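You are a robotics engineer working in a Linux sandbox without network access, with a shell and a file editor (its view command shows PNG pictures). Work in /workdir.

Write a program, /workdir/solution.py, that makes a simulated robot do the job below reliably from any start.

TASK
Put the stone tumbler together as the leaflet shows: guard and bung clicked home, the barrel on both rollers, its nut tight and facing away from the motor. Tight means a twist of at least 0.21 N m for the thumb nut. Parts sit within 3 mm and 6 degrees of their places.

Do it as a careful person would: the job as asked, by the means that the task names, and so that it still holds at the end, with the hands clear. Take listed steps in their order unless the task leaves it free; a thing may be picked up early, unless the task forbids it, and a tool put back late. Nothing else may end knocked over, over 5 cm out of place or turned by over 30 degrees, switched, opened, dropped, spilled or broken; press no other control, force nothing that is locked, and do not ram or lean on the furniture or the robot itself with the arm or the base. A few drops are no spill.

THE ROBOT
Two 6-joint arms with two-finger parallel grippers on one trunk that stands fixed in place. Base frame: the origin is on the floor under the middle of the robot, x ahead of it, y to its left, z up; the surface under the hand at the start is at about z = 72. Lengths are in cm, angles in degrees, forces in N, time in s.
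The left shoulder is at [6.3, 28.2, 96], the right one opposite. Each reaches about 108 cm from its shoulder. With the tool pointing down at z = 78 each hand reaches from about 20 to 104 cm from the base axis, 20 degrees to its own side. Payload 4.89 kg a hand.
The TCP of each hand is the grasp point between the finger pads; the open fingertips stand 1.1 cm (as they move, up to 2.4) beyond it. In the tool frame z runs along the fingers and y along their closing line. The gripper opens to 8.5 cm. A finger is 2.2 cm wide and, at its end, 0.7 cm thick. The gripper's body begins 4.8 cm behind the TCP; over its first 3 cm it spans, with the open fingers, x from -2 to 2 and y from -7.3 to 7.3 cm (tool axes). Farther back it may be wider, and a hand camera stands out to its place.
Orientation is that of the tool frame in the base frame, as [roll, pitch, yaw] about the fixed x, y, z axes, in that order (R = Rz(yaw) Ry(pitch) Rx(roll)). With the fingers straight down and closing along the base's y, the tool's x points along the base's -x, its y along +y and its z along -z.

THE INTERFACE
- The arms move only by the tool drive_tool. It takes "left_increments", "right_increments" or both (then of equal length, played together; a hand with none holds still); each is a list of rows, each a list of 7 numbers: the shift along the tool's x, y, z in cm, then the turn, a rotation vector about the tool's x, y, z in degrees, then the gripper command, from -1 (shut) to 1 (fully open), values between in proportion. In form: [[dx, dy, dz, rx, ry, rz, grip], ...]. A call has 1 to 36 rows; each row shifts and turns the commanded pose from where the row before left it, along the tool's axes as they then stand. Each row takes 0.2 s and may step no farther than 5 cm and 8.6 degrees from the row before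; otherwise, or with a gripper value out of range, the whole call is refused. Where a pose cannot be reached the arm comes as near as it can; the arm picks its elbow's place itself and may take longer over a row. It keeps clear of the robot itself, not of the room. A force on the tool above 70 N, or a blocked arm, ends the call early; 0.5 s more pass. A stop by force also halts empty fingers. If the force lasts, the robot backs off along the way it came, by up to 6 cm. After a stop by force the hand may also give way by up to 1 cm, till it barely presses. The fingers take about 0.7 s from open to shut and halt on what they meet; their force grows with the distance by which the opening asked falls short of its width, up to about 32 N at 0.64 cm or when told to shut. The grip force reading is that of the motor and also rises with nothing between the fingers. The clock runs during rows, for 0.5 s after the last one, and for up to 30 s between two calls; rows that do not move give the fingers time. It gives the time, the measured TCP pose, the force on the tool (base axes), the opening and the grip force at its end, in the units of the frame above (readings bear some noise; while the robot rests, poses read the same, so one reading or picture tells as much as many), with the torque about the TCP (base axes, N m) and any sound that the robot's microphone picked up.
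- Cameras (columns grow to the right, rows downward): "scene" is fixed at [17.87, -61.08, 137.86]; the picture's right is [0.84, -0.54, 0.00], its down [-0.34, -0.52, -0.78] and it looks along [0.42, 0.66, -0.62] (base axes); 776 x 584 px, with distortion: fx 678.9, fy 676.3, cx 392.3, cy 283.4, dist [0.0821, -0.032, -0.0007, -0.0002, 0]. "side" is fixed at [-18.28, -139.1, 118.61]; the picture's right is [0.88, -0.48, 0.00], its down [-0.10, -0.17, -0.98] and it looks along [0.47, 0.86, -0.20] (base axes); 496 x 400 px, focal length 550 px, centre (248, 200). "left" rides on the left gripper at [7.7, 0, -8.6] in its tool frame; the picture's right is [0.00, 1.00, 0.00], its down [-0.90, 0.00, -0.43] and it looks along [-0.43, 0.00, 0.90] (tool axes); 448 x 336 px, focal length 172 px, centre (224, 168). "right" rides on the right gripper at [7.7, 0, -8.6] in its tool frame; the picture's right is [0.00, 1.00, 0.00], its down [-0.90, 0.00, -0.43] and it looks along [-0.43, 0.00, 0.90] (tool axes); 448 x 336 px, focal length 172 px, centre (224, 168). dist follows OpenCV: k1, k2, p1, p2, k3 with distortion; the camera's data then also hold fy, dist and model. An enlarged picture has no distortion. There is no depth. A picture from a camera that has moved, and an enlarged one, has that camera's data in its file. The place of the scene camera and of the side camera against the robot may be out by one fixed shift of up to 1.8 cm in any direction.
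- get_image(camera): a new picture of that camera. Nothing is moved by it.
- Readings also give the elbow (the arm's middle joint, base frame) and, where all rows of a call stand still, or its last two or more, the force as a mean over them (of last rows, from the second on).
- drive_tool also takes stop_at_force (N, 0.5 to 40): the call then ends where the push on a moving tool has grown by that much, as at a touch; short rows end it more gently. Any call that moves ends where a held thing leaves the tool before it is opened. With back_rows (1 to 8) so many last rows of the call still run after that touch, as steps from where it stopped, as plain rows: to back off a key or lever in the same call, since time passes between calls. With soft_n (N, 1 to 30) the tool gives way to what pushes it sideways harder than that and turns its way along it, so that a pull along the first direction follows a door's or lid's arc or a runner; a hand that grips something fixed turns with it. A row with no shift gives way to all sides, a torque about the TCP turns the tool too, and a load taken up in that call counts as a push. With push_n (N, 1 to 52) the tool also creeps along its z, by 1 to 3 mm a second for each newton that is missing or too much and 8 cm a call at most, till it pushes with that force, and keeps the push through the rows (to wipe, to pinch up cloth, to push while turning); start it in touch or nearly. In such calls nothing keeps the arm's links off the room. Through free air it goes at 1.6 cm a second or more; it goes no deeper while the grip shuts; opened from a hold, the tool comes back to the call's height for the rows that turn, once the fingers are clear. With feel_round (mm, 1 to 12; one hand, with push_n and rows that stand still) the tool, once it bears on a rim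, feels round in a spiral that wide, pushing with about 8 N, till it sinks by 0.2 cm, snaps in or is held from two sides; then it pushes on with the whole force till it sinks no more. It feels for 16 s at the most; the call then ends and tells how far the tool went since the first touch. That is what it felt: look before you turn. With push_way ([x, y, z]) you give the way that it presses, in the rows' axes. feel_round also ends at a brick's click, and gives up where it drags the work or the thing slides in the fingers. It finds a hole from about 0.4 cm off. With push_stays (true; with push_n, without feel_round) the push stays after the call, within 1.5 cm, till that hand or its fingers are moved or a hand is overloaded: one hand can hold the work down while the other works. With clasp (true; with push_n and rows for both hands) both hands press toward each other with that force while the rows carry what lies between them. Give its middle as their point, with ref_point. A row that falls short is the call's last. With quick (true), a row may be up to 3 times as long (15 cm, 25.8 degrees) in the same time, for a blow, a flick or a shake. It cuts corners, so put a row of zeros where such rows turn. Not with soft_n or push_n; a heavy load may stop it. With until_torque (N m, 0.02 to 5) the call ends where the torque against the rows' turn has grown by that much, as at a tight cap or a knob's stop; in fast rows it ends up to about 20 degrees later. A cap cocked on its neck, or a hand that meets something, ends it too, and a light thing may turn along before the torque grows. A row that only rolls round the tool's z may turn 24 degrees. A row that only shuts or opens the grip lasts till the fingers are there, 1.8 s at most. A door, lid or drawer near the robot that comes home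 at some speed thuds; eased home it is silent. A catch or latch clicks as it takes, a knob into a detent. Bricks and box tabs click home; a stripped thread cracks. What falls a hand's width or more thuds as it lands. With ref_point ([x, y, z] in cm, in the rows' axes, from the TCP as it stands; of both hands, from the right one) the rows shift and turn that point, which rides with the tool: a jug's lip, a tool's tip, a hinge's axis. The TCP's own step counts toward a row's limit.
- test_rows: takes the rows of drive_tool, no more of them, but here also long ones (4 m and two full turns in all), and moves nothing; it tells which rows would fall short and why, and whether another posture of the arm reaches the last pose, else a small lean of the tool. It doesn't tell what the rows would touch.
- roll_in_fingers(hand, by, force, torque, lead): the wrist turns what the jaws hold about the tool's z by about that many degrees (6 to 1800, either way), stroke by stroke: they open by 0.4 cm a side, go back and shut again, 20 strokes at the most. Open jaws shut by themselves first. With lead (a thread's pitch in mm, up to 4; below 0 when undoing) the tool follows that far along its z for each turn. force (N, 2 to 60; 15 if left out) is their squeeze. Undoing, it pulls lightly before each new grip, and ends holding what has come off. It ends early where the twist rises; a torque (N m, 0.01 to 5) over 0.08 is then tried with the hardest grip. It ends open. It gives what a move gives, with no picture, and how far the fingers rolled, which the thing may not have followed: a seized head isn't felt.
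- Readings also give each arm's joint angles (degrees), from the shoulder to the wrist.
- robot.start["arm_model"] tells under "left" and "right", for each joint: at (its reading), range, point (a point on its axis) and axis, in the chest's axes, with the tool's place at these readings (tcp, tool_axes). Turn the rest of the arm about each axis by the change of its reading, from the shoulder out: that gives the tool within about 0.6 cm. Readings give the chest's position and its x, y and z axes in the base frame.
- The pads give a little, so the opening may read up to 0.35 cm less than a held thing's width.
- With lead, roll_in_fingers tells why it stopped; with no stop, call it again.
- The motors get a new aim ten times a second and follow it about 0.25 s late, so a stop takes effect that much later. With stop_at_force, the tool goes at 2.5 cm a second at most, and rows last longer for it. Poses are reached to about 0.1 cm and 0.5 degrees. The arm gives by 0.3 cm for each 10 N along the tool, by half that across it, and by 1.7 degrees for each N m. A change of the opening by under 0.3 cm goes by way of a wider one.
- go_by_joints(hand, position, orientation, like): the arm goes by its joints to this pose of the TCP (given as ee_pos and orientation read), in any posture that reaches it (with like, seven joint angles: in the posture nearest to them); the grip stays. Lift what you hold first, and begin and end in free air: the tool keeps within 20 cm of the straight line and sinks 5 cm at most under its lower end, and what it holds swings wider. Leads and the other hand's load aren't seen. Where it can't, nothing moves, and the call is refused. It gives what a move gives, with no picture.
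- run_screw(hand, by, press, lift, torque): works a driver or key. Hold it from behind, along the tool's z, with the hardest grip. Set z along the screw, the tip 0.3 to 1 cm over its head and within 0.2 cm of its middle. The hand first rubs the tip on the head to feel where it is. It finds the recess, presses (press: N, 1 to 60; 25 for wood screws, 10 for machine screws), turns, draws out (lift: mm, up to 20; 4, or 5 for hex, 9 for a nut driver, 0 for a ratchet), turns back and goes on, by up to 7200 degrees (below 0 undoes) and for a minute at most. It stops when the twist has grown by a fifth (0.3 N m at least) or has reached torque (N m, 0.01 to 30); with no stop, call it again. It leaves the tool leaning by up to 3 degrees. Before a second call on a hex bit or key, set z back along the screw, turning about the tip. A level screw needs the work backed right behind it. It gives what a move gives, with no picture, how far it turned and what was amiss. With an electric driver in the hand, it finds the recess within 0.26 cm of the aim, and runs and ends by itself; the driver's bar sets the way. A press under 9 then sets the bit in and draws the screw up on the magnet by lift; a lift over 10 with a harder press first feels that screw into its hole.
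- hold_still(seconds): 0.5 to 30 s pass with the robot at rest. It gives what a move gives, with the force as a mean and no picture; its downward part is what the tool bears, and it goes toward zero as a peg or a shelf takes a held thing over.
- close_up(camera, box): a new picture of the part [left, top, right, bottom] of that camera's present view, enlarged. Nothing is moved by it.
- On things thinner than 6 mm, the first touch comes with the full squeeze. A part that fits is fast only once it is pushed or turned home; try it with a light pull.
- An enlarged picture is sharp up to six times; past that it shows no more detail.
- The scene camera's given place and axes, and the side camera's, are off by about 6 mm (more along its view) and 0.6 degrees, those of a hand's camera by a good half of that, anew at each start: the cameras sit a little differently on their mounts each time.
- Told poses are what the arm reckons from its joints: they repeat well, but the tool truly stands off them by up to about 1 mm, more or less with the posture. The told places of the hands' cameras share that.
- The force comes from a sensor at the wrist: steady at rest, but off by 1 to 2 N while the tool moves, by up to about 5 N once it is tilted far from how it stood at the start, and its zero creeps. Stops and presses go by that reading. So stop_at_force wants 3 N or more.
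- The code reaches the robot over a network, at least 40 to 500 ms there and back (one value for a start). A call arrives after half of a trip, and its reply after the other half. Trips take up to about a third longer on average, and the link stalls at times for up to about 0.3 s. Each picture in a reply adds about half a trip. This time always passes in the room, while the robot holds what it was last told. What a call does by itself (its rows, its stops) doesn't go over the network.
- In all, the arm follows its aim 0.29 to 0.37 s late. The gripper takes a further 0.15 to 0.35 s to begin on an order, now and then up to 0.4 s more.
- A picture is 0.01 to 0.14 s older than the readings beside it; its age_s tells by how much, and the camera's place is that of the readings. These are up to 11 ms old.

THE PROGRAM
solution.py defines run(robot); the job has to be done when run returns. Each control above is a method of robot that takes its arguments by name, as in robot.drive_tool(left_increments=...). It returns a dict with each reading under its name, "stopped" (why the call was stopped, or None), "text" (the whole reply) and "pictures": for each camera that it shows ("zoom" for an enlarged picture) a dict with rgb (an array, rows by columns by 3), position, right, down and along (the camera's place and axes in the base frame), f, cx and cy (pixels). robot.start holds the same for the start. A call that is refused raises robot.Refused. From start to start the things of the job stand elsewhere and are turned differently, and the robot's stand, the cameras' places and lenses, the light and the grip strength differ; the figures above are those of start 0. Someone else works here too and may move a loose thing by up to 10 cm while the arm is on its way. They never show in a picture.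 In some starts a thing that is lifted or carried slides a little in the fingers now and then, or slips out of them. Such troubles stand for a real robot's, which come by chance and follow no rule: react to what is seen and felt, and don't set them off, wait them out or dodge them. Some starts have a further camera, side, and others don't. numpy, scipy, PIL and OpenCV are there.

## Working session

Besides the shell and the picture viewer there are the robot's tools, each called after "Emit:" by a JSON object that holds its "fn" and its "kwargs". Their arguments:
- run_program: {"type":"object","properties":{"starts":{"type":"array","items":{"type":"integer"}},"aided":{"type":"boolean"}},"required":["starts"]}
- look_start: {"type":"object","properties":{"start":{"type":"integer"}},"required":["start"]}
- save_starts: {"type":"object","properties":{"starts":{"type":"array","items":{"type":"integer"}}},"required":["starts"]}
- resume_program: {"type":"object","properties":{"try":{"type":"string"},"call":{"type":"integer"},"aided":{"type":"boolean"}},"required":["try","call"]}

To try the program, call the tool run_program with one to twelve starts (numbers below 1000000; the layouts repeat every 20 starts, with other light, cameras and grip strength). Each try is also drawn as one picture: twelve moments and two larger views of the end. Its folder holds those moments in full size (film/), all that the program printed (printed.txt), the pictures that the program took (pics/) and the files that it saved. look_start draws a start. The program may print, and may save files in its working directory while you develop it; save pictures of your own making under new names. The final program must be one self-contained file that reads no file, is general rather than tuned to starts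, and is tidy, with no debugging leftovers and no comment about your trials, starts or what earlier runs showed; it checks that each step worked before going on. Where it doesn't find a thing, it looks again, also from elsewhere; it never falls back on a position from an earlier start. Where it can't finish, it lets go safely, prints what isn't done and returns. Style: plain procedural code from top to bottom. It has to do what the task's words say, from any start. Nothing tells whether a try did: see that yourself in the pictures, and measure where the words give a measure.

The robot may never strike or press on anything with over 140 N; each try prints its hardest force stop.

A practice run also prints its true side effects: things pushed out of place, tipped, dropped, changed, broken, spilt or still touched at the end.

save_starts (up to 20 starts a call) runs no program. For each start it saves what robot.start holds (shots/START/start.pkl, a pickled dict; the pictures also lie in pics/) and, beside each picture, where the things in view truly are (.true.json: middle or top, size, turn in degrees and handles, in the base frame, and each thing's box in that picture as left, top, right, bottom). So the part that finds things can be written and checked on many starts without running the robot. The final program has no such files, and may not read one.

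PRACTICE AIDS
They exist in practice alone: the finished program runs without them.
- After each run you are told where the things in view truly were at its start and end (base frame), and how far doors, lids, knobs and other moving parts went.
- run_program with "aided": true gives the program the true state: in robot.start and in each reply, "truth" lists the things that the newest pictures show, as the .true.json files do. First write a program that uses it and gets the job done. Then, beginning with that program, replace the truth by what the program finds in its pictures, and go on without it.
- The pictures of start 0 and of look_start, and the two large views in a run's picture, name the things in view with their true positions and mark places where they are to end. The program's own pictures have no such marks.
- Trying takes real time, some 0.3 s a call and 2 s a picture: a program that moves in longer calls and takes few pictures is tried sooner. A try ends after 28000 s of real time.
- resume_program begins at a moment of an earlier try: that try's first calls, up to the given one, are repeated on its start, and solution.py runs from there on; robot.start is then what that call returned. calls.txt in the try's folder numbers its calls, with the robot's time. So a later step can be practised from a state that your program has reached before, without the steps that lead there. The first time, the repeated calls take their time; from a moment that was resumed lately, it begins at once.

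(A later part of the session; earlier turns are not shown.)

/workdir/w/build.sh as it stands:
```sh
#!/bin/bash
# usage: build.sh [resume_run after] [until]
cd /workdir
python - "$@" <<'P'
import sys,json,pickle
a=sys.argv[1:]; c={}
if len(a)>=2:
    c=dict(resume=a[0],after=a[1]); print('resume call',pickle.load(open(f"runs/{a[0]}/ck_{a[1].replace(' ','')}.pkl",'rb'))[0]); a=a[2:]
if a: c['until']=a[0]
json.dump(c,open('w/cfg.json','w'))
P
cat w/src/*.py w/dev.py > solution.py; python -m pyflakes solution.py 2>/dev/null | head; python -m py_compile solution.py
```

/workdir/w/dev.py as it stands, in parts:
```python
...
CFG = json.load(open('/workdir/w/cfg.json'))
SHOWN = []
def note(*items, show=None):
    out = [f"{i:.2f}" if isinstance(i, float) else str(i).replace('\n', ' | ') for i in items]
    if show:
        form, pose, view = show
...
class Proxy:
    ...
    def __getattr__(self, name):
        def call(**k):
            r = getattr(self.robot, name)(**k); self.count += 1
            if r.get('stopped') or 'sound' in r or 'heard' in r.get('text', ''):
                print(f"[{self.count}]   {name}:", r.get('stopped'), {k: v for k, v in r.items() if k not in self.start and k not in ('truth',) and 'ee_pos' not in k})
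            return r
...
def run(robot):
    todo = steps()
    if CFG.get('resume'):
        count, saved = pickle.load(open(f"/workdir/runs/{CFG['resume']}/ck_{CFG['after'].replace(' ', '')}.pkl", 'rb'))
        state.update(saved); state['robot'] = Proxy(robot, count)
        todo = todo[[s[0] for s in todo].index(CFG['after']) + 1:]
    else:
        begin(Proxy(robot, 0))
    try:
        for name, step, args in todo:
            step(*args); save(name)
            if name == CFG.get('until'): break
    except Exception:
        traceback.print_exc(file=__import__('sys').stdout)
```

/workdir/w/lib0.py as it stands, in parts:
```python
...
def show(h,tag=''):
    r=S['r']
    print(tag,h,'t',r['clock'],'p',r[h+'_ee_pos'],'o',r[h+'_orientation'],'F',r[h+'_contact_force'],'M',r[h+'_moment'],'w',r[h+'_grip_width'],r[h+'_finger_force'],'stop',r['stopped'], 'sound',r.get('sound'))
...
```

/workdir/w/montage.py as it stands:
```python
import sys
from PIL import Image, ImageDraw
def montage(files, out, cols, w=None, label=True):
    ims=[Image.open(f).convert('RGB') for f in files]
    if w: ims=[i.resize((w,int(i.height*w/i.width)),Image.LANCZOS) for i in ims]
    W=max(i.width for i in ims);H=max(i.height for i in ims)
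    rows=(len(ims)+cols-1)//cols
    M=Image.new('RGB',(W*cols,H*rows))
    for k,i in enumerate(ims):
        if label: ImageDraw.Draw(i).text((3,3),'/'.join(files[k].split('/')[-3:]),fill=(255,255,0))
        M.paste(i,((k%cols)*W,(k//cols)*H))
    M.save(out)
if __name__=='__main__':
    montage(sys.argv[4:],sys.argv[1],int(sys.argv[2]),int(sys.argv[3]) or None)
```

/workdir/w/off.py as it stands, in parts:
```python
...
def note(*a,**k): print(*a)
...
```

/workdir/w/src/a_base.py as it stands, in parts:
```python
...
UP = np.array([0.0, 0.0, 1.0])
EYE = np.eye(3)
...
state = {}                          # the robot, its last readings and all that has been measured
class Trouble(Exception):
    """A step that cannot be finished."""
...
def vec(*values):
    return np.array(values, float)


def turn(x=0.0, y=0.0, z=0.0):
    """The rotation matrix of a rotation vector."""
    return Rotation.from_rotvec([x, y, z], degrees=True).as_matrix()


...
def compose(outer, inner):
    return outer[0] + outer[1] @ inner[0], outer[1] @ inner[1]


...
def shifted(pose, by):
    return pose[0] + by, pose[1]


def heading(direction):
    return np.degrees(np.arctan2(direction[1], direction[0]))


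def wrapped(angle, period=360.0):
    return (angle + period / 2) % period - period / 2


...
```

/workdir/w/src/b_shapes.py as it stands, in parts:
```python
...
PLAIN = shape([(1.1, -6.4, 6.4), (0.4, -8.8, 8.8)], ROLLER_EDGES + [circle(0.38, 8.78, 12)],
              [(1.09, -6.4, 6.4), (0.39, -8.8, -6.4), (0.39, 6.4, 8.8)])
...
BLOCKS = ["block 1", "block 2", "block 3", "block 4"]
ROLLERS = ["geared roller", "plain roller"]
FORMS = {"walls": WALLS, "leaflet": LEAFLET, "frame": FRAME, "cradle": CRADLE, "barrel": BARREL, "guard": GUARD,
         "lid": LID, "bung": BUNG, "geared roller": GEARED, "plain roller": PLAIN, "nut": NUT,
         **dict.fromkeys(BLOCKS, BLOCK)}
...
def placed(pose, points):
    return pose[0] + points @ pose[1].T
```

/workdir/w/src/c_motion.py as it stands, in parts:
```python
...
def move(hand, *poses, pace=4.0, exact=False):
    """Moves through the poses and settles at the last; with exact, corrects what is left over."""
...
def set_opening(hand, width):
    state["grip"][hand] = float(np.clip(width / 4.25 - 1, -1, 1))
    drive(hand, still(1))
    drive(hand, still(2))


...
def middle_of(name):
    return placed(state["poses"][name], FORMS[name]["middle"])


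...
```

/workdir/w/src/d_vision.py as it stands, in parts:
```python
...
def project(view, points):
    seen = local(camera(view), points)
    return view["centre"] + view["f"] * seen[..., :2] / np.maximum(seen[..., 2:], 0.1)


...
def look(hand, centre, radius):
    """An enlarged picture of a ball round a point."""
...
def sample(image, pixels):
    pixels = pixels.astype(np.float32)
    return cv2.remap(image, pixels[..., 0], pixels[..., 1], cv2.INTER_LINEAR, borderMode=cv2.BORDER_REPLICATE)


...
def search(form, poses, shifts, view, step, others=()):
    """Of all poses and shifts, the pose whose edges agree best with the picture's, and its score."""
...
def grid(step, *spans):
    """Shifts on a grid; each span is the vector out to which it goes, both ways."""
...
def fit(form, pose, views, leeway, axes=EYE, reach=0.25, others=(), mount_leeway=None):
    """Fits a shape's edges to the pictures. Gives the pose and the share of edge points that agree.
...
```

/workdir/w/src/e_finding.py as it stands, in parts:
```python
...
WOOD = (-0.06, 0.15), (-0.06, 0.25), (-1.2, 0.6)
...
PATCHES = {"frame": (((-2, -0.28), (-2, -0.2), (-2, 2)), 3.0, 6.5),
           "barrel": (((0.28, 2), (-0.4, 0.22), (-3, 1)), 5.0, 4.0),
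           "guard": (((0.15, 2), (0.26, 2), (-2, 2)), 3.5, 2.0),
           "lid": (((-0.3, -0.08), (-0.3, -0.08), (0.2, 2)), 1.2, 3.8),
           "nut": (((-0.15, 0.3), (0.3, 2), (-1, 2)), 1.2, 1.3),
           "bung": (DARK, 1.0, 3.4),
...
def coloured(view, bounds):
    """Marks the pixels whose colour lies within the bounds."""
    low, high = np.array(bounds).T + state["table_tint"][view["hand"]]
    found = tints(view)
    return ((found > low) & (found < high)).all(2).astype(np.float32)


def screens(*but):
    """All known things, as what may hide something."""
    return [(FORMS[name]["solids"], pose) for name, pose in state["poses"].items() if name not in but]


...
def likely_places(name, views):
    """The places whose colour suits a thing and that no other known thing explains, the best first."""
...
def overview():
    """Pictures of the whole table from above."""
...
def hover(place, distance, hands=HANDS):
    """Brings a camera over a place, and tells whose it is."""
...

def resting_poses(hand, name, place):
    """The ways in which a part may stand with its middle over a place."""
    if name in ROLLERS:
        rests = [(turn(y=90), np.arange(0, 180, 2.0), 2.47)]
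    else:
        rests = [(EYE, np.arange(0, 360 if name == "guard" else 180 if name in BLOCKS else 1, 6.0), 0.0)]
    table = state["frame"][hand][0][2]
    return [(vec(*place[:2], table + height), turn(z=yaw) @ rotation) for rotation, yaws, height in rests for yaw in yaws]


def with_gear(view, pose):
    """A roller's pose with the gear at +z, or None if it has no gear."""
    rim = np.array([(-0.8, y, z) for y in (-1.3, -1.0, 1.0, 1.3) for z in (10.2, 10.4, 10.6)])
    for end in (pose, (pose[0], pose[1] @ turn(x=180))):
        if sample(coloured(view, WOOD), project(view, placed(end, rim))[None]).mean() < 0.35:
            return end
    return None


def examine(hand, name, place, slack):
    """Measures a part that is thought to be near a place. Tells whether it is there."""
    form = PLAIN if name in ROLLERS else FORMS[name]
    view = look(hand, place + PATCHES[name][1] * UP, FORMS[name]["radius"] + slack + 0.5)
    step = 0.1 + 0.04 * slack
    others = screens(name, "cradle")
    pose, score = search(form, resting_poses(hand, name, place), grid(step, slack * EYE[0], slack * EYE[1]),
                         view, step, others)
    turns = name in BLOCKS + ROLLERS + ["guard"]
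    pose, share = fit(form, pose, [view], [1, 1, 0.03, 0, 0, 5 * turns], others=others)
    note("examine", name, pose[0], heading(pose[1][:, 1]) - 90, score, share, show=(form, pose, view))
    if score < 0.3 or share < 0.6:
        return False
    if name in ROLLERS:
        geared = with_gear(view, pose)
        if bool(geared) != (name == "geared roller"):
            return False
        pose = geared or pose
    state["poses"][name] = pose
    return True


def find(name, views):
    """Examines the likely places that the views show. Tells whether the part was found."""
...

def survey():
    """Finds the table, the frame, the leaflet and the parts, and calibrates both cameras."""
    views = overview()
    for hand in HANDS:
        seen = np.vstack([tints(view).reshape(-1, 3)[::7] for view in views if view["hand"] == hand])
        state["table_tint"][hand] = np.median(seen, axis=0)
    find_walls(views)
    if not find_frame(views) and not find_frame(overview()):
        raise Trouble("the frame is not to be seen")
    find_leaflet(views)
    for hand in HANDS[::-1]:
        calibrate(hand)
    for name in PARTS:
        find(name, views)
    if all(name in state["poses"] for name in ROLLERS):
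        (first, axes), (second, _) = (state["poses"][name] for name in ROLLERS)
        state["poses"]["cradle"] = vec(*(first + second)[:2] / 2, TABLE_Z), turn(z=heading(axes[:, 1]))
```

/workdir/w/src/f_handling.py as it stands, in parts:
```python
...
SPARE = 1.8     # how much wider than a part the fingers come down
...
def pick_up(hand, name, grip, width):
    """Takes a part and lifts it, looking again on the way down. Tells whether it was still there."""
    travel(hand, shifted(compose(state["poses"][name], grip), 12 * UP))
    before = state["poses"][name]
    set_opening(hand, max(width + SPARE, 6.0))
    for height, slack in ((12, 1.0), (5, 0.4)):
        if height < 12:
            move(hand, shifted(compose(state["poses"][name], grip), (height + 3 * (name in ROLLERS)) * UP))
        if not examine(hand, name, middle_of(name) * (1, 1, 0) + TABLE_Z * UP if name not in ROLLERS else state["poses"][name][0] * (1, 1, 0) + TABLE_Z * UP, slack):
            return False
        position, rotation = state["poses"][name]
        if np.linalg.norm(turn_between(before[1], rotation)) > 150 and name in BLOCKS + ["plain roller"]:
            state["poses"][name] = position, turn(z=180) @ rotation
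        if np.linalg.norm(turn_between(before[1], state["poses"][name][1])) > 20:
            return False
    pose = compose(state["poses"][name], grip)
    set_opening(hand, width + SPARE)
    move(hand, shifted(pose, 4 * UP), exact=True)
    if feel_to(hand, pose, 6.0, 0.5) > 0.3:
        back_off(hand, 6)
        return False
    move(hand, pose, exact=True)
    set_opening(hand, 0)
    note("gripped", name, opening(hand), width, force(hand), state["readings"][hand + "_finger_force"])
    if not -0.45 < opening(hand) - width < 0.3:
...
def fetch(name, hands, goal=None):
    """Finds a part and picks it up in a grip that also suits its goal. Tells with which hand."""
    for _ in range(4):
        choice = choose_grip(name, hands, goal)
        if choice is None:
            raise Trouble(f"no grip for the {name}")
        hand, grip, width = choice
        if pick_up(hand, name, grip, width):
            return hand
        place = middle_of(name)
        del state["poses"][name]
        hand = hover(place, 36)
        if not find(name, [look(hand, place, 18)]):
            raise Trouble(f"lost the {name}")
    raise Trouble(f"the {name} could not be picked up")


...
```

```bash
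cd /workdir; cut -c1-170 runs/011_start21/printed.txt | head -62; python - <<'E'
p='/workdir/w/dev.py'; s=open(p).read()
s=s.replace("SHOWN = []","SHOWN = []\nimport builtins\nLOG = open('log.txt', 'w')\ndef print(*a, **k): builtins.print(*a, file=LOG, flush=True)")
s=s.replace("""r.get('stopped'), {k: v for k, v in r.items() if k not in self.start and k not in ('truth',) and 'ee_pos' not in k})""","""str(r.get('stopped'))[:90], [l[:200] for l in r['text'].split('\\n') if not l.startswith(('clock', 'left', 'right', 'chest', 'stopped in'))])""")
s=s.replace("""if r.get('stopped') or 'sound' in r or 'heard' in r.get('text', ''):""","""if name not in ('close_up', 'get_image') and any(not l.startswith(('clock', 'left', 'right', 'chest')) for l in r['text'].split('\\n') if l):""")
s=s.replace("traceback.print_exc(file=__import__('sys').stdout)","traceback.print_exc(file=LOG); LOG.flush(); builtins.print('FAILED', traceback.format_exc().splitlines()[-1])")
open(p,'w').write(s)
p='/workdir/w/src/g_steps.py'; s=open(p).read()
import re
s=re.sub(r', state\["readings"\]\["text"\]\[:\d+\]','',s)
open(p,'w').write(s)
E
```

```text
[23] frame [56.35  6.47 72.  ] -0.29 0.73 0.84
[23] leaflet [72.75  4.07 72.  ] 0.00 0.82
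[26] calibration view [0.13 0.26 0.44] 1.00
[28] calibration view [0.11 0.16 0.43] 0.94
[30] calibration view [-0.12 -0.18  0.41] 0.96
[32] calibration view [-0.18  0.07  0.36] 1.00
[34] calibration view [ 0.44 -0.14  0.44] 0.99
[36] calibration view [ 0.53 -0.13  0.47] 0.97
[36] calibrated right [56.45  6.3  72.14] 0.36 0.98 [-0.18 -0.04  0.28]
[40] calibration view [-0.22  0.06  0.2 ] 0.97
[42] calibration view [-0.24  0.07  0.21] 0.98
[44] calibration view [-0.03 -0.38  0.21] 0.96
[46] calibration view [-0.35 -0.26  0.06] 1.00
[48] calibration view [0.17 0.3  0.21] 0.99
[50] calibration view [0.14 0.11 0.35] 0.97
[50] calibrated left [56.49  6.26 71.99] 0.08 0.97 [-0.09  0.22  0.48]
[54] examine barrel [ 29.27 -21.56  72.13] 0.00 0.55 0.96
[57] examine guard [69.4  13.42 71.99] -88.95 0.52 0.90
[60] examine lid [ 53.37 -31.95  72.14] 0.00 0.55 0.92
[62] examine bung [ 41.21 -22.76  72.14] 0.00 0.41 0.82
[65] examine geared roller [60.38 40.01 74.46] -200.43 0.34 0.85
[67] examine plain roller [58.14 34.   74.46] -200.44 0.38 0.82
[70] examine nut [ 57.02 -12.7   72.14] 0.00 0.32 0.83
[74] examine block 1 [37.6  13.7  71.99] -199.27 0.31 0.91
[76] examine block 2 [31.11 15.75 71.99] -258.36 0.31 0.98
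[79] examine block 3 [ 60.48 -17.72  72.14] 45.63 0.25 0.91
[82] examine block 3 [28.07 -1.99 71.99] -199.16 0.35 0.90
[85] examine block 4 [ 60.49 -17.72  72.14] 45.58 0.25 0.89
[87] examine block 4 [ 39.08 -57.19  72.14] 4.75 0.26 0.45
== survey done at call 87, clock 202.1
[92] examine block 1 [37.6  13.72 71.99] -199.38 0.33 0.98
[94] examine block 1 [37.6  13.74 71.99] -199.33 0.35 1.00
[107] gripped block 1 2.40 2.40 [0.3 0.  0.4] 26.90
[108] held block 1 [-0.   -0.02  0.  ] 0.90 free [-0.04 -0.02  0.06] [-0.04  0.15  0.01] 0.91
[114] held block 1 [0.09 0.09 0.  ] 0.87 free [0.07 0.09 0.03] [ 0.    0.08 -0.03] 0.87
[115] socket [ 0.04 -0.03 -0.  ] 1.00
[120]   drive_tool: stopped in row 18 (left hand): the force on the tool changed by as much as was asked; the commanded pose now lies on the row's line, as far along as t
[120] lowered [-0.05 -0.01 -0.03] [ 0.1 -0.2  1.6] clock: 258.7 | left_ee_pos: [59.63, 9.38, 79.03] | left_orientation: [179.9, -0.2, 90.4] | left_contact_force: [0.1, -0
[121] pushed [-0.02 -0.02 -0.05] [-1.7  0.9 12.1] clock: 260.7 | left_ee_pos: [59.66, 9.37, 79.01] | left_orientation: [179.9, -0.2, 90.4] | left_contact_force: [-1.7, 0.
== block 1 done at call 125, clock 267.6
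[129] examine block 2 [31.1  15.78 71.99] -258.37 0.33 0.95
[131] examine block 2 [31.12 15.79 71.99] -258.10 0.35 0.98
[144] gripped block 2 2.40 2.40 [ 0.1 -0.2  0.4] 26.80
[145] held block 2 [ 0.   -0.04  0.  ] 0.96 free [-0.04 -0.04  0.04] [-0.02 -0.61 -0.03] 0.95
[151] held block 2 [ 0.03  0.05 -0.  ] 0.78 free [ 0.13  0.05 -0.05] [-0.04  1.41 -0.01] 0.86
[152] socket [ 0.03 -0.05 -0.  ] 1.00
[157]   drive_tool: stopped in row 16 (left hand): the force on the tool changed by as much as was asked; the commanded pose now lies on the row's line, as far along as t
[157] lowered [-0.04 -0.02 -0.03] [0.4 0.  1.2] clock: 319.2 | left_ee_pos: [53.22, 9.44, 79.01] | left_orientation: [179.8, -0.1, 90.3] | left_contact_force: [0.4, 0.0, 
[158] pushed [-0.   -0.04 -0.04] [-2.3  1.  13. ] clock: 321.2 | left_ee_pos: [53.26, 9.42, 79.0] | left_orientation: [179.8, -0.1, 90.3] | left_contact_force: [-2.3, 1.0
== block 2 done at call 162, clock 328.6
[166] examine block 3 [28.06 -1.97 71.99] -199.15 0.34 0.97
[168] examine block 3 [28.06 -1.97 71.99] -199.05 0.34 0.99
[181] gripped block 3 2.40 2.40 [-0.1 -0.1  1.2] 26.60
[182] held block 3 [-0.01 -0.02  0.  ] 0.93 free [-0.04 -0.02  0.05] [-0.01 -0.03  0.03] 0.93
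[188] held block 3 [0.07 0.11 0.  ] 0.82 free [0.03 0.11 0.04] [ 0.03 -0.33  0.03] 0.81
[189] socket [ 0.01 -0.01 -0.  ] 1.00
[194]   drive_tool: stopped in row 17 (left hand): the force on the tool changed by as much as was asked; the commanded pose now lies on the row's line, as far along as t
[194] lowered [-0.01 -0.   -0.02] [-0.1 -0.3  1.5] clock: 383.9 | left_ee_pos: [59.65, -5.49, 79.04] | left_orientation: [-180.0, -0.2, 90.0] | left_contact_force: [-0.1,
[195] pushed [ 0.01 -0.02 -0.03] [-2.1  1.3 11.5] clock: 385.9 | left_ee_pos: [59.67, -5.51, 79.03] | left_orientation: [-180.0, -0.2, 90.0] | left_contact_force: [-2.1, 
== block 3 done at call 199, clock 393.2
Traceback (most recent call last):
  File "solution.py", line 1034, in run
```

```bash
cd /workdir; python - <<'E'
p='/workdir/w/src/e_finding.py'; s=open(p).read()
s=s.replace('if score < 0.3 or share < 0.6:','if score < 0.12 or share < 0.65:')
s=s.replace('''def survey():''','''def look_for(name):
    """Looks for a part again: round where it last was, then over the whole table."""
    if name in state["poses"]:
        place = middle_of(name)
        del state["poses"][name]
        hand = hover(place, 36)
        if hand and find(name, [look(hand, place, 18)]):
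            return
    if not find(name, overview()):
        raise Trouble(f"the {name} is not to be seen")


def survey():''')
open(p,'w').write(s)
p='/workdir/w/src/f_handling.py'; s=open(p).read()
s=s.replace('''    for _ in range(4):
        choice =''','''    for attempt in range(4):
        if attempt or name not in state["poses"]:
            look_for(name)
        choice =''')
s=s.replace('''        place = middle_of(name)
        del state["poses"][name]
        hand = hover(place, 36)
        if not find(name, [look(hand, place, 18)]):
            raise Trouble(f"lost the {name}")
''','')
open(p,'w').write(s)
E
w/build.sh 011_start21 "block 3"
```

```text
resume call 199
```

Emit:
{"fn": "resume_program", "kwargs": {"try": "011_start21", "call": 199}}

```text
start 21: the program ran to its end; ended at 548 s after 90 calls; force stops 0; side effects: none; picture: runs/012_start21/film.png
truly, at the start (base frame, cm): bearing block middle [37.6, 13.7, 73.4], turned 71.0 degrees; bearing block middle [60.5, -17.8, 73.4], turned 135.0 degrees; bearing block middle [31.1, 15.7, 73.4], turned -168.0 degrees; bearing block middle [28.0, -2.0, 73.4], turned -109.0 degrees; geared roller middle [59.3, 40.4, 74.5], turned -111.0 degrees; plain roller middle [58.1, 34.0, 74.5], turned -111.0 degrees; tumbler barrel middle [29.3, -21.6, 77.0], turned -172.0 degrees; barrel lid middle [53.4, -32.0, 73.2], turned -114.0 degrees; gear guard middle [69.4, 13.4, 75.3], turned -179.0 degrees; rubber bung middle [41.3, -22.8, 73.7], turned 87.0 degrees; thumb nut middle [57.1, -12.8, 72.8], turned 143.0 degrees; roller cradle middle [59.3, 37.1, 73.2], turned -111.0 degrees; tumbler frame middle [56.5, 6.3, 76.7], turned -90.0 degrees; leaflet middle [82.9, 4.0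, 85.3], turned -90.0 degrees
truly, at the end (base frame, cm): bearing block middle [59.7, 9.5, 77.0], turned -90.0 degrees; bearing block middle [53.3, -5.5, 77.0], turned 90.0 degrees; bearing block middle [53.3, 9.5, 77.0], turned 90.0 degrees; bearing block middle [59.7, -5.5, 77.0], turned 90.0 degrees; geared roller middle [59.3, 40.4, 74.5], turned -111.0 degrees; plain roller middle [58.1, 34.0, 74.5], turned -111.0 degrees; tumbler barrel middle [29.3, -21.6, 77.0], turned -172.0 degrees; barrel lid middle [53.4, -32.0, 73.2], turned -114.0 degrees; gear guard middle [69.4, 13.4, 75.3], turned -179.0 degrees; rubber bung middle [41.3, -22.8, 73.7], turned 87.0 degrees; thumb nut middle [57.1, -12.8, 72.8], turned 143.0 degrees; roller cradle middle [59.3, 37.1, 73.2], turned -111.0 degrees; tumbler frame middle [56.5, 6.2, 76.7], turned -90.0 degrees; marble sample middle [39.0, -60.0, 72.8], turned -86.0 degrees; marble sample middle [46.5, -60.0, 72.8], turned -95.0 degrees; sample mailer left inner wall middle [29.5, -68.3, 72.1], turned to 0.0 degrees (shut 90.0, open 0.0)
truly, parts that move: sample mailer left inner wall turns from 90 (shut) to 0 (open) degrees: 0 at the start, 0 to 0 on the way, 0 at the end
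FAILED <run_path>.Trouble: the geared roller could not be picked up
```

```bash
cd /workdir; cut -c1-150 runs/012_start21/log.txt | head -40; cat > w/ov.sh <<'E'
#!/bin/bash
# ov.sh run cols width prefix...
r=$1; c=$2; w=$3; shift 3; f=""; for p in "$@"; do f="$f $(ls /workdir/runs/$r/ov/$p*.jpg)"; done
python /workdir/w/montage.py /workdir/w/m1.png $c $w $f
E
chmod +x w/ov.sh; w/ov.sh 012_start21 4 440 2
```

```text
[222] examine block 4 [ 60.49 -17.71  72.14] 45.24 0.28 0.94
[227] examine block 4 [ 60.5  -17.78  71.99] 44.77 0.24 0.89
[229] examine block 4 [ 60.51 -17.78  71.99] 44.90 0.24 0.91
[242] gripped block 4 2.40 2.40 [0.1 0.1 0.4] 27.40
[243] held block 4 [0.03 0.07 0.  ] 0.93 free [-0.01  0.07  0.01] [-0.01 -0.85  0.  ] 0.93
[248] held block 4 [ 0.01 -0.01  0.  ] 0.83 free [ 0.12 -0.01 -0.  ] [-0.04  2.09  0.02] 0.82
[249] socket [ 0.03 -0.02 -0.  ] 1.00
[254]   drive_tool: stopped in row 17 (left hand): the force on the tool changed by as much as was asked; the  []
[254] lowered [-0.01  0.03 -0.  ] [0.  0.  1.2]
[255] pushed [ 0.01  0.01 -0.02] [-1.9  1.3 11.9]
== block 4 done at call 259, clock 503.6
[263] examine geared roller [60.37 39.99 74.46] -200.36 0.49 0.80
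[267] examine geared roller [60.37 40.   74.46] -200.48 0.36 0.78
[271] examine geared roller [60.35 40.01 74.46] -200.35 0.48 0.81
[275] examine geared roller [60.36 40.   74.46] -200.49 0.36 0.79
[279] examine geared roller [60.34 40.   74.46] -200.37 0.48 0.83
[281] examine geared roller [60.36 40.   74.46] -200.45 0.48 0.80
[285] examine geared roller [60.35 39.96 74.46] -200.51 0.35 0.86
[289] examine geared roller [60.36 40.01 74.46] -200.48 0.46 0.85
Traceback (most recent call last):
  File "solution.py", line 1046, in run
    step(*args); save(name)
    ~~~~^^^^^^^
  File "solution.py", line 977, in fit_part
    hand = fetch(name, HANDS, place_of(name))
  File "solution.py", line 902, in fetch
    raise Trouble(f"the {name} could not be picked up")
<run_path>.Trouble: the geared roller could not be picked up
```

View /workdir/w/m1.png

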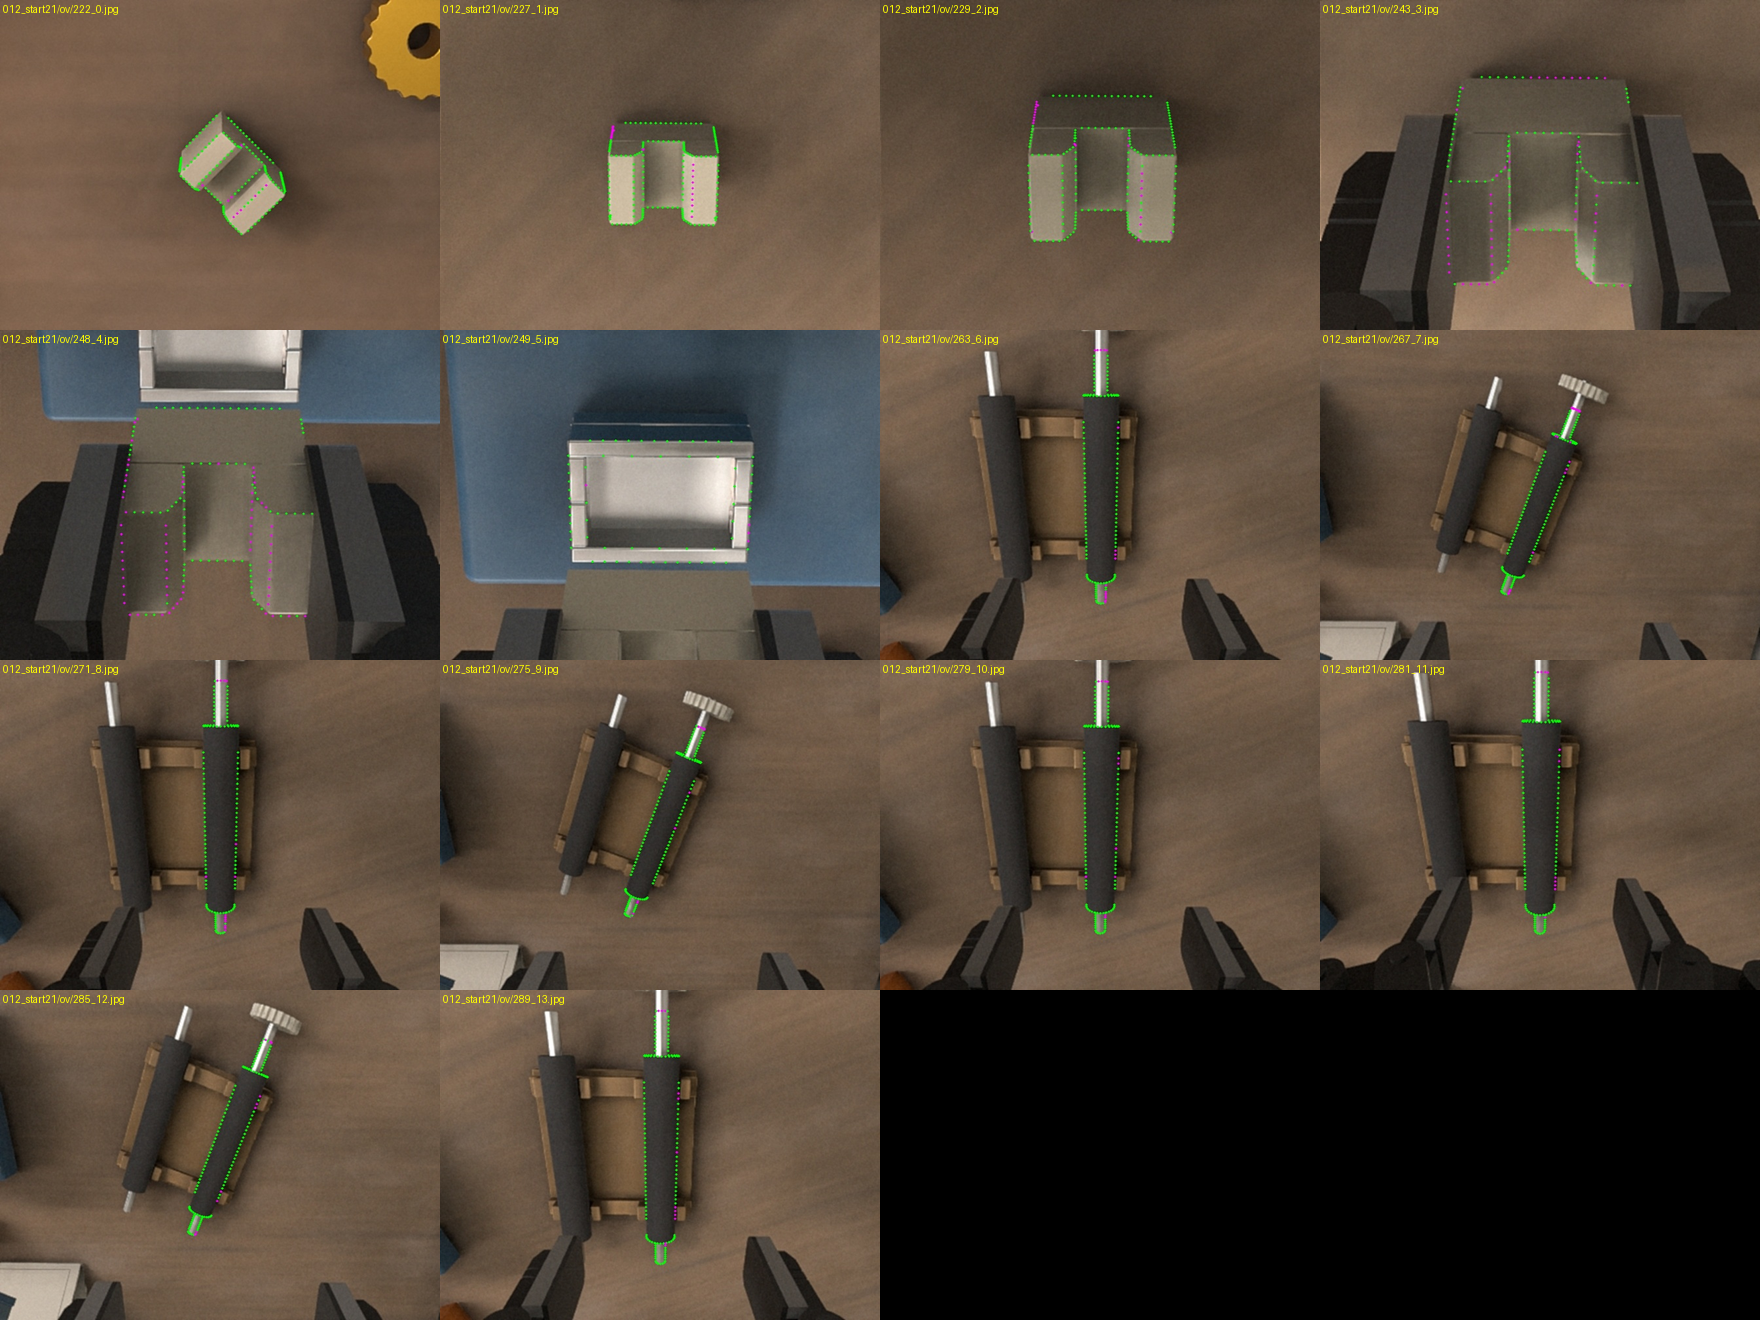

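```bash
cd /workdir; python - <<'E'
p='/workdir/w/src/e_finding.py'; s=open(p).read()
a=s.index('def resting_poses'); b=s.index('def look_for')
s=s[:a]+'''def resting_poses(hand, name, place):
    """The ways in which a part may stand with its middle over a place."""
    if name in ROLLERS:
        rests = [(turn(y=90), np.arange(0, 180, 2.0), 2.47)]
    else:
        rests = [(EYE, np.arange(0, 360 if name == "guard" else 180 if name in BLOCKS else 1, 6.0), 0.0)]
    table = state["frame"][hand][0][2]
    return [(vec(*place[:2], table + height), turn(z=yaw) @ rotation) for rotation, yaws, height in rests for yaw in yaws]


def with_gear(view, pose):
    """A roller's pose with the gear at +z, or None if it has no gear."""
    rim = np.array([(-0.8, y, z) for y in (-1.3, -1.0, 1.0, 1.3) for z in (10.2, 10.4, 10.6)])
    for end in (pose, (pose[0], pose[1] @ turn(x=180))):
        if sample(coloured(view, WOOD), project(view, placed(end, rim))[None]).mean() < 0.35:
            return end
    return None


def match(name, view, poses, slack):
    """The pose of a part that lies about as one of the poses has it, or None if the picture does not show that."""
    form, others = PLAIN if name in ROLLERS else FORMS[name], screens(name, "cradle")
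    step = 0.08 + 0.04 * slack
    pose, score = search(form, poses, grid(step, slack * EYE[0], slack * EYE[1]), view, step, others)
    turns = name in BLOCKS + ROLLERS + ["guard"]
    pose, share = fit(form, pose, [view], [1, 1, 0.03, 0, 0, 5 * turns], others=others)
    note("match", name, pose[0], wrapped(heading(pose[1][:, 1]) - 90), score, share, show=(form, pose, view))
    return pose if score > 0.12 and share > 0.65 else None


def still_there(hand, name, slack):
    """Measures a part again where it was. Tells whether it is still there."""
    position, rotation = state["poses"][name]
    view = look(hand, middle_of(name), FORMS[name]["radius"] + slack)
    pose = match(name, view, [(vec(*position[:2], position[2]), rotation)], slack)
    state["poses"][name] = pose or (position, rotation)
    return bool(pose)


def find(name, views):
    """Examines the likely places that the views show. Tells whether the part was found."""
    slack = 4.0 if name in ROLLERS else 2.0
    for place in likely_places(name, views):
        hand = hover(place, 28 + FORMS[name]["radius"])
        if hand is None:
            continue
        view = look(hand, place + PATCHES[name][1] * UP, FORMS[name]["radius"] + slack + 0.5)
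        pose = match(name, view, resting_poses(hand, name, place), slack)
        if pose and name in ROLLERS:
            geared = with_gear(view, pose)
            pose = geared if name == "geared roller" else None if geared else pose
        if pose:
            state["poses"][name] = pose
            return True
    return False


'''+s[b:]
open(p,'w').write(s)
p='/workdir/w/src/f_handling.py'; s=open(p).read()
a=s.index('    before = state["poses"][name]'); b=s.index('    pose = compose(state["poses"][name], grip)\n    set_opening(hand, width + SPARE)')
s=s[:a]+'''    set_opening(hand, max(width + SPARE, 6.0))
    if not still_there(hand, name, 1.0):
        return False
    move(hand, shifted(compose(state["poses"][name], grip), 5 * UP))
    if not still_there(hand, name, 0.4):
        return False
'''+s[b:]
open(p,'w').write(s)
E
w/build.sh 012_start21 "block 4"
```

```text
resume call 259
```

Emit:
{"fn": "resume_program", "kwargs": {"try": "012_start21", "call": 259}}

```text
start 21: the program ran to its end; ended at 688 s after 100 calls; force stops 0; side effects: none; picture: runs/013_start21/film.png
truly, at the start (base frame, cm): bearing block middle [37.6, 13.7, 73.4], turned 71.0 degrees; bearing block middle [60.5, -17.8, 73.4], turned 135.0 degrees; bearing block middle [31.1, 15.7, 73.4], turned -168.0 degrees; bearing block middle [28.0, -2.0, 73.4], turned -109.0 degrees; geared roller middle [59.3, 40.4, 74.5], turned -111.0 degrees; plain roller middle [58.1, 34.0, 74.5], turned -111.0 degrees; tumbler barrel middle [29.3, -21.6, 77.0], turned -172.0 degrees; barrel lid middle [53.4, -32.0, 73.2], turned -114.0 degrees; gear guard middle [69.4, 13.4, 75.3], turned -179.0 degrees; rubber bung middle [41.3, -22.8, 73.7], turned 87.0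 degrees; thumb nut middle [57.1, -12.8, 72.8], turned 143.0 degrees; roller cradle middle [59.3, 37.1, 73.2], turned -111.0 degrees; tumbler frame middle [56.5, 6.3, 76.7], turned -90.0 degrees; leaflet middle [82.9, 4.0, 85.3], turned -90.0 degrees
truly, at the end (base frame, cm): bearing block middle [59.7, 9.5, 76.9], turned -90.0 degrees; bearing block middle [53.3, -5.5, 76.9], turned 90.0 degrees; bearing block middle [53.3, 9.5, 76.9], turned 90.0 degrees; bearing block middle [59.7, -5.5, 76.9], turned 90.0 degrees; geared roller middle [53.3, 3.1, 77.6], turned 180.0 degrees; plain roller middle [59.7, 2.0, 77.6], turned 180.0 degrees; tumbler barrel middle [29.3, -21.6, 77.0], turned -172.0 degrees; barrel lid middle [53.4, -32.0, 73.2], turned -114.0 degrees; gear guard middle [54.1, 12.6, 78.3], turned -90.0 degrees; rubber bung middle [41.3, -22.8, 73.7], turned 87.0 degrees; thumb nut middle [57.1, -12.8, 72.8], turned 143.0 degrees; tumbler frame middle [56.5, 6.2, 76.7], turned -90.0 degrees; roller cradle middle [59.3, 37.1, 73.2], turned -110.0 degrees; leaflet middle [82.9, 4.0, 85.3], turned -90.0 degrees; marble sample middle [39.0, -60.0, 72.8], turned -86.0 degrees; marble sample middle [46.5, -60.0, 72.8], turned -95.0 degrees
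truly, parts that move: sample mailer left inner wall turns from 90 (shut) to 0 (open) degrees: 0 at the start, 0 to 0 on the way, 0 at the end; sample mailer left wall top turns from 90 (shut) to 0 (open) degrees: 0 at the start, 0 to 0 on the way, 0 at the end
```

```bash
cd /workdir; r=$(ls runs | tail -1); cut -c1-170 runs/$r/log.txt | head -60; w/ov.sh $r 4 400 ""
```

```text
[263] match geared roller [60.35 40.   74.46] 159.79 0.53 0.78
[265] match geared roller [60.35 40.03 74.46] 159.69 0.58 0.79
[277] gripped geared roller 2.20 2.20 [ 0.1 -0.4  0.6] 27.00
[278] held geared roller [-0.06  0.04  0.  ] 0.61 free [-0.04  0.05  0.01] [-0.   -2.57  0.02] 0.72
[283] held geared roller [0.02 0.01 0.  ] 0.81 free [0.03 0.01 0.07] [-0.   -0.42  0.04] 0.78
[288]   drive_tool: stopped in row 34 (left hand): the force on the tool changed by as much as was asked; the  []
[288] lowered [ 0.05 -0.02  0.06] [ 0.  -0.5  1.1]
== geared roller done at call 291, clock 560.9
[295] match plain roller [58.11 34.03 74.46] 159.84 0.56 0.82
[297] match plain roller [58.15 34.02 74.46] 159.77 0.59 0.84
[310] gripped plain roller 2.16 2.20 [ 0.2 -0.4  0.5] 27.10
[311] held plain roller [0.01 0.14 0.  ] 0.70 free [0.01 0.13 0.  ] [-0.   -0.97  0.04] 0.78
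[317] held plain roller [ 0.   -0.02  0.  ] 0.74 free [ 0.04 -0.02  0.01] [-0.   -2.36  0.07] 0.78
[322]   drive_tool: stopped in row 35 (left hand): the force on the tool changed by as much as was asked; the  []
[322] lowered [ 0.04 -0.03  0.05] [0.3 0.  1.1]
== plain roller done at call 325, clock 619.7
[329] match guard [69.39 13.41 71.99] -88.77 0.62 0.91
[331] match guard [69.4  13.45 71.99] -89.04 0.61 0.91
[342] gripped guard 1.60 1.60 [-0.3  0.   0.3] 26.70
[343] held guard [0.   0.04 0.  ] 0.81 free [-0.04  0.05  0.08] [ 0.01 -0.11  0.07] 0.92
[349] held guard [ 0.05 -0.12  0.  ] 0.82 free [ 0.06 -0.12 -0.01] [-0.05  1.1   0.02] 0.87
[351]   drive_tool: stopped in row 26 (left hand): the force on the tool changed by as much as was asked; the  ['heard: snap']
[351] lowered [ 0.09 -0.06  0.04] [-0.7 -0.8  0.8]
[352] pushed [ 0.1  -0.07  0.04] [-4.2  1.3  6.3]
[353] pushed [ 0.1  -0.07  0.04] [-5.9  2.  13.5]
[354] pushed [ 0.1  -0.07  0.04] [-7.6  2.7 20.8]
[355] pushed [ 0.1  -0.07  0.04] [-9.4  3.7 27.7]
== guard done at call 359, clock 687.9
```

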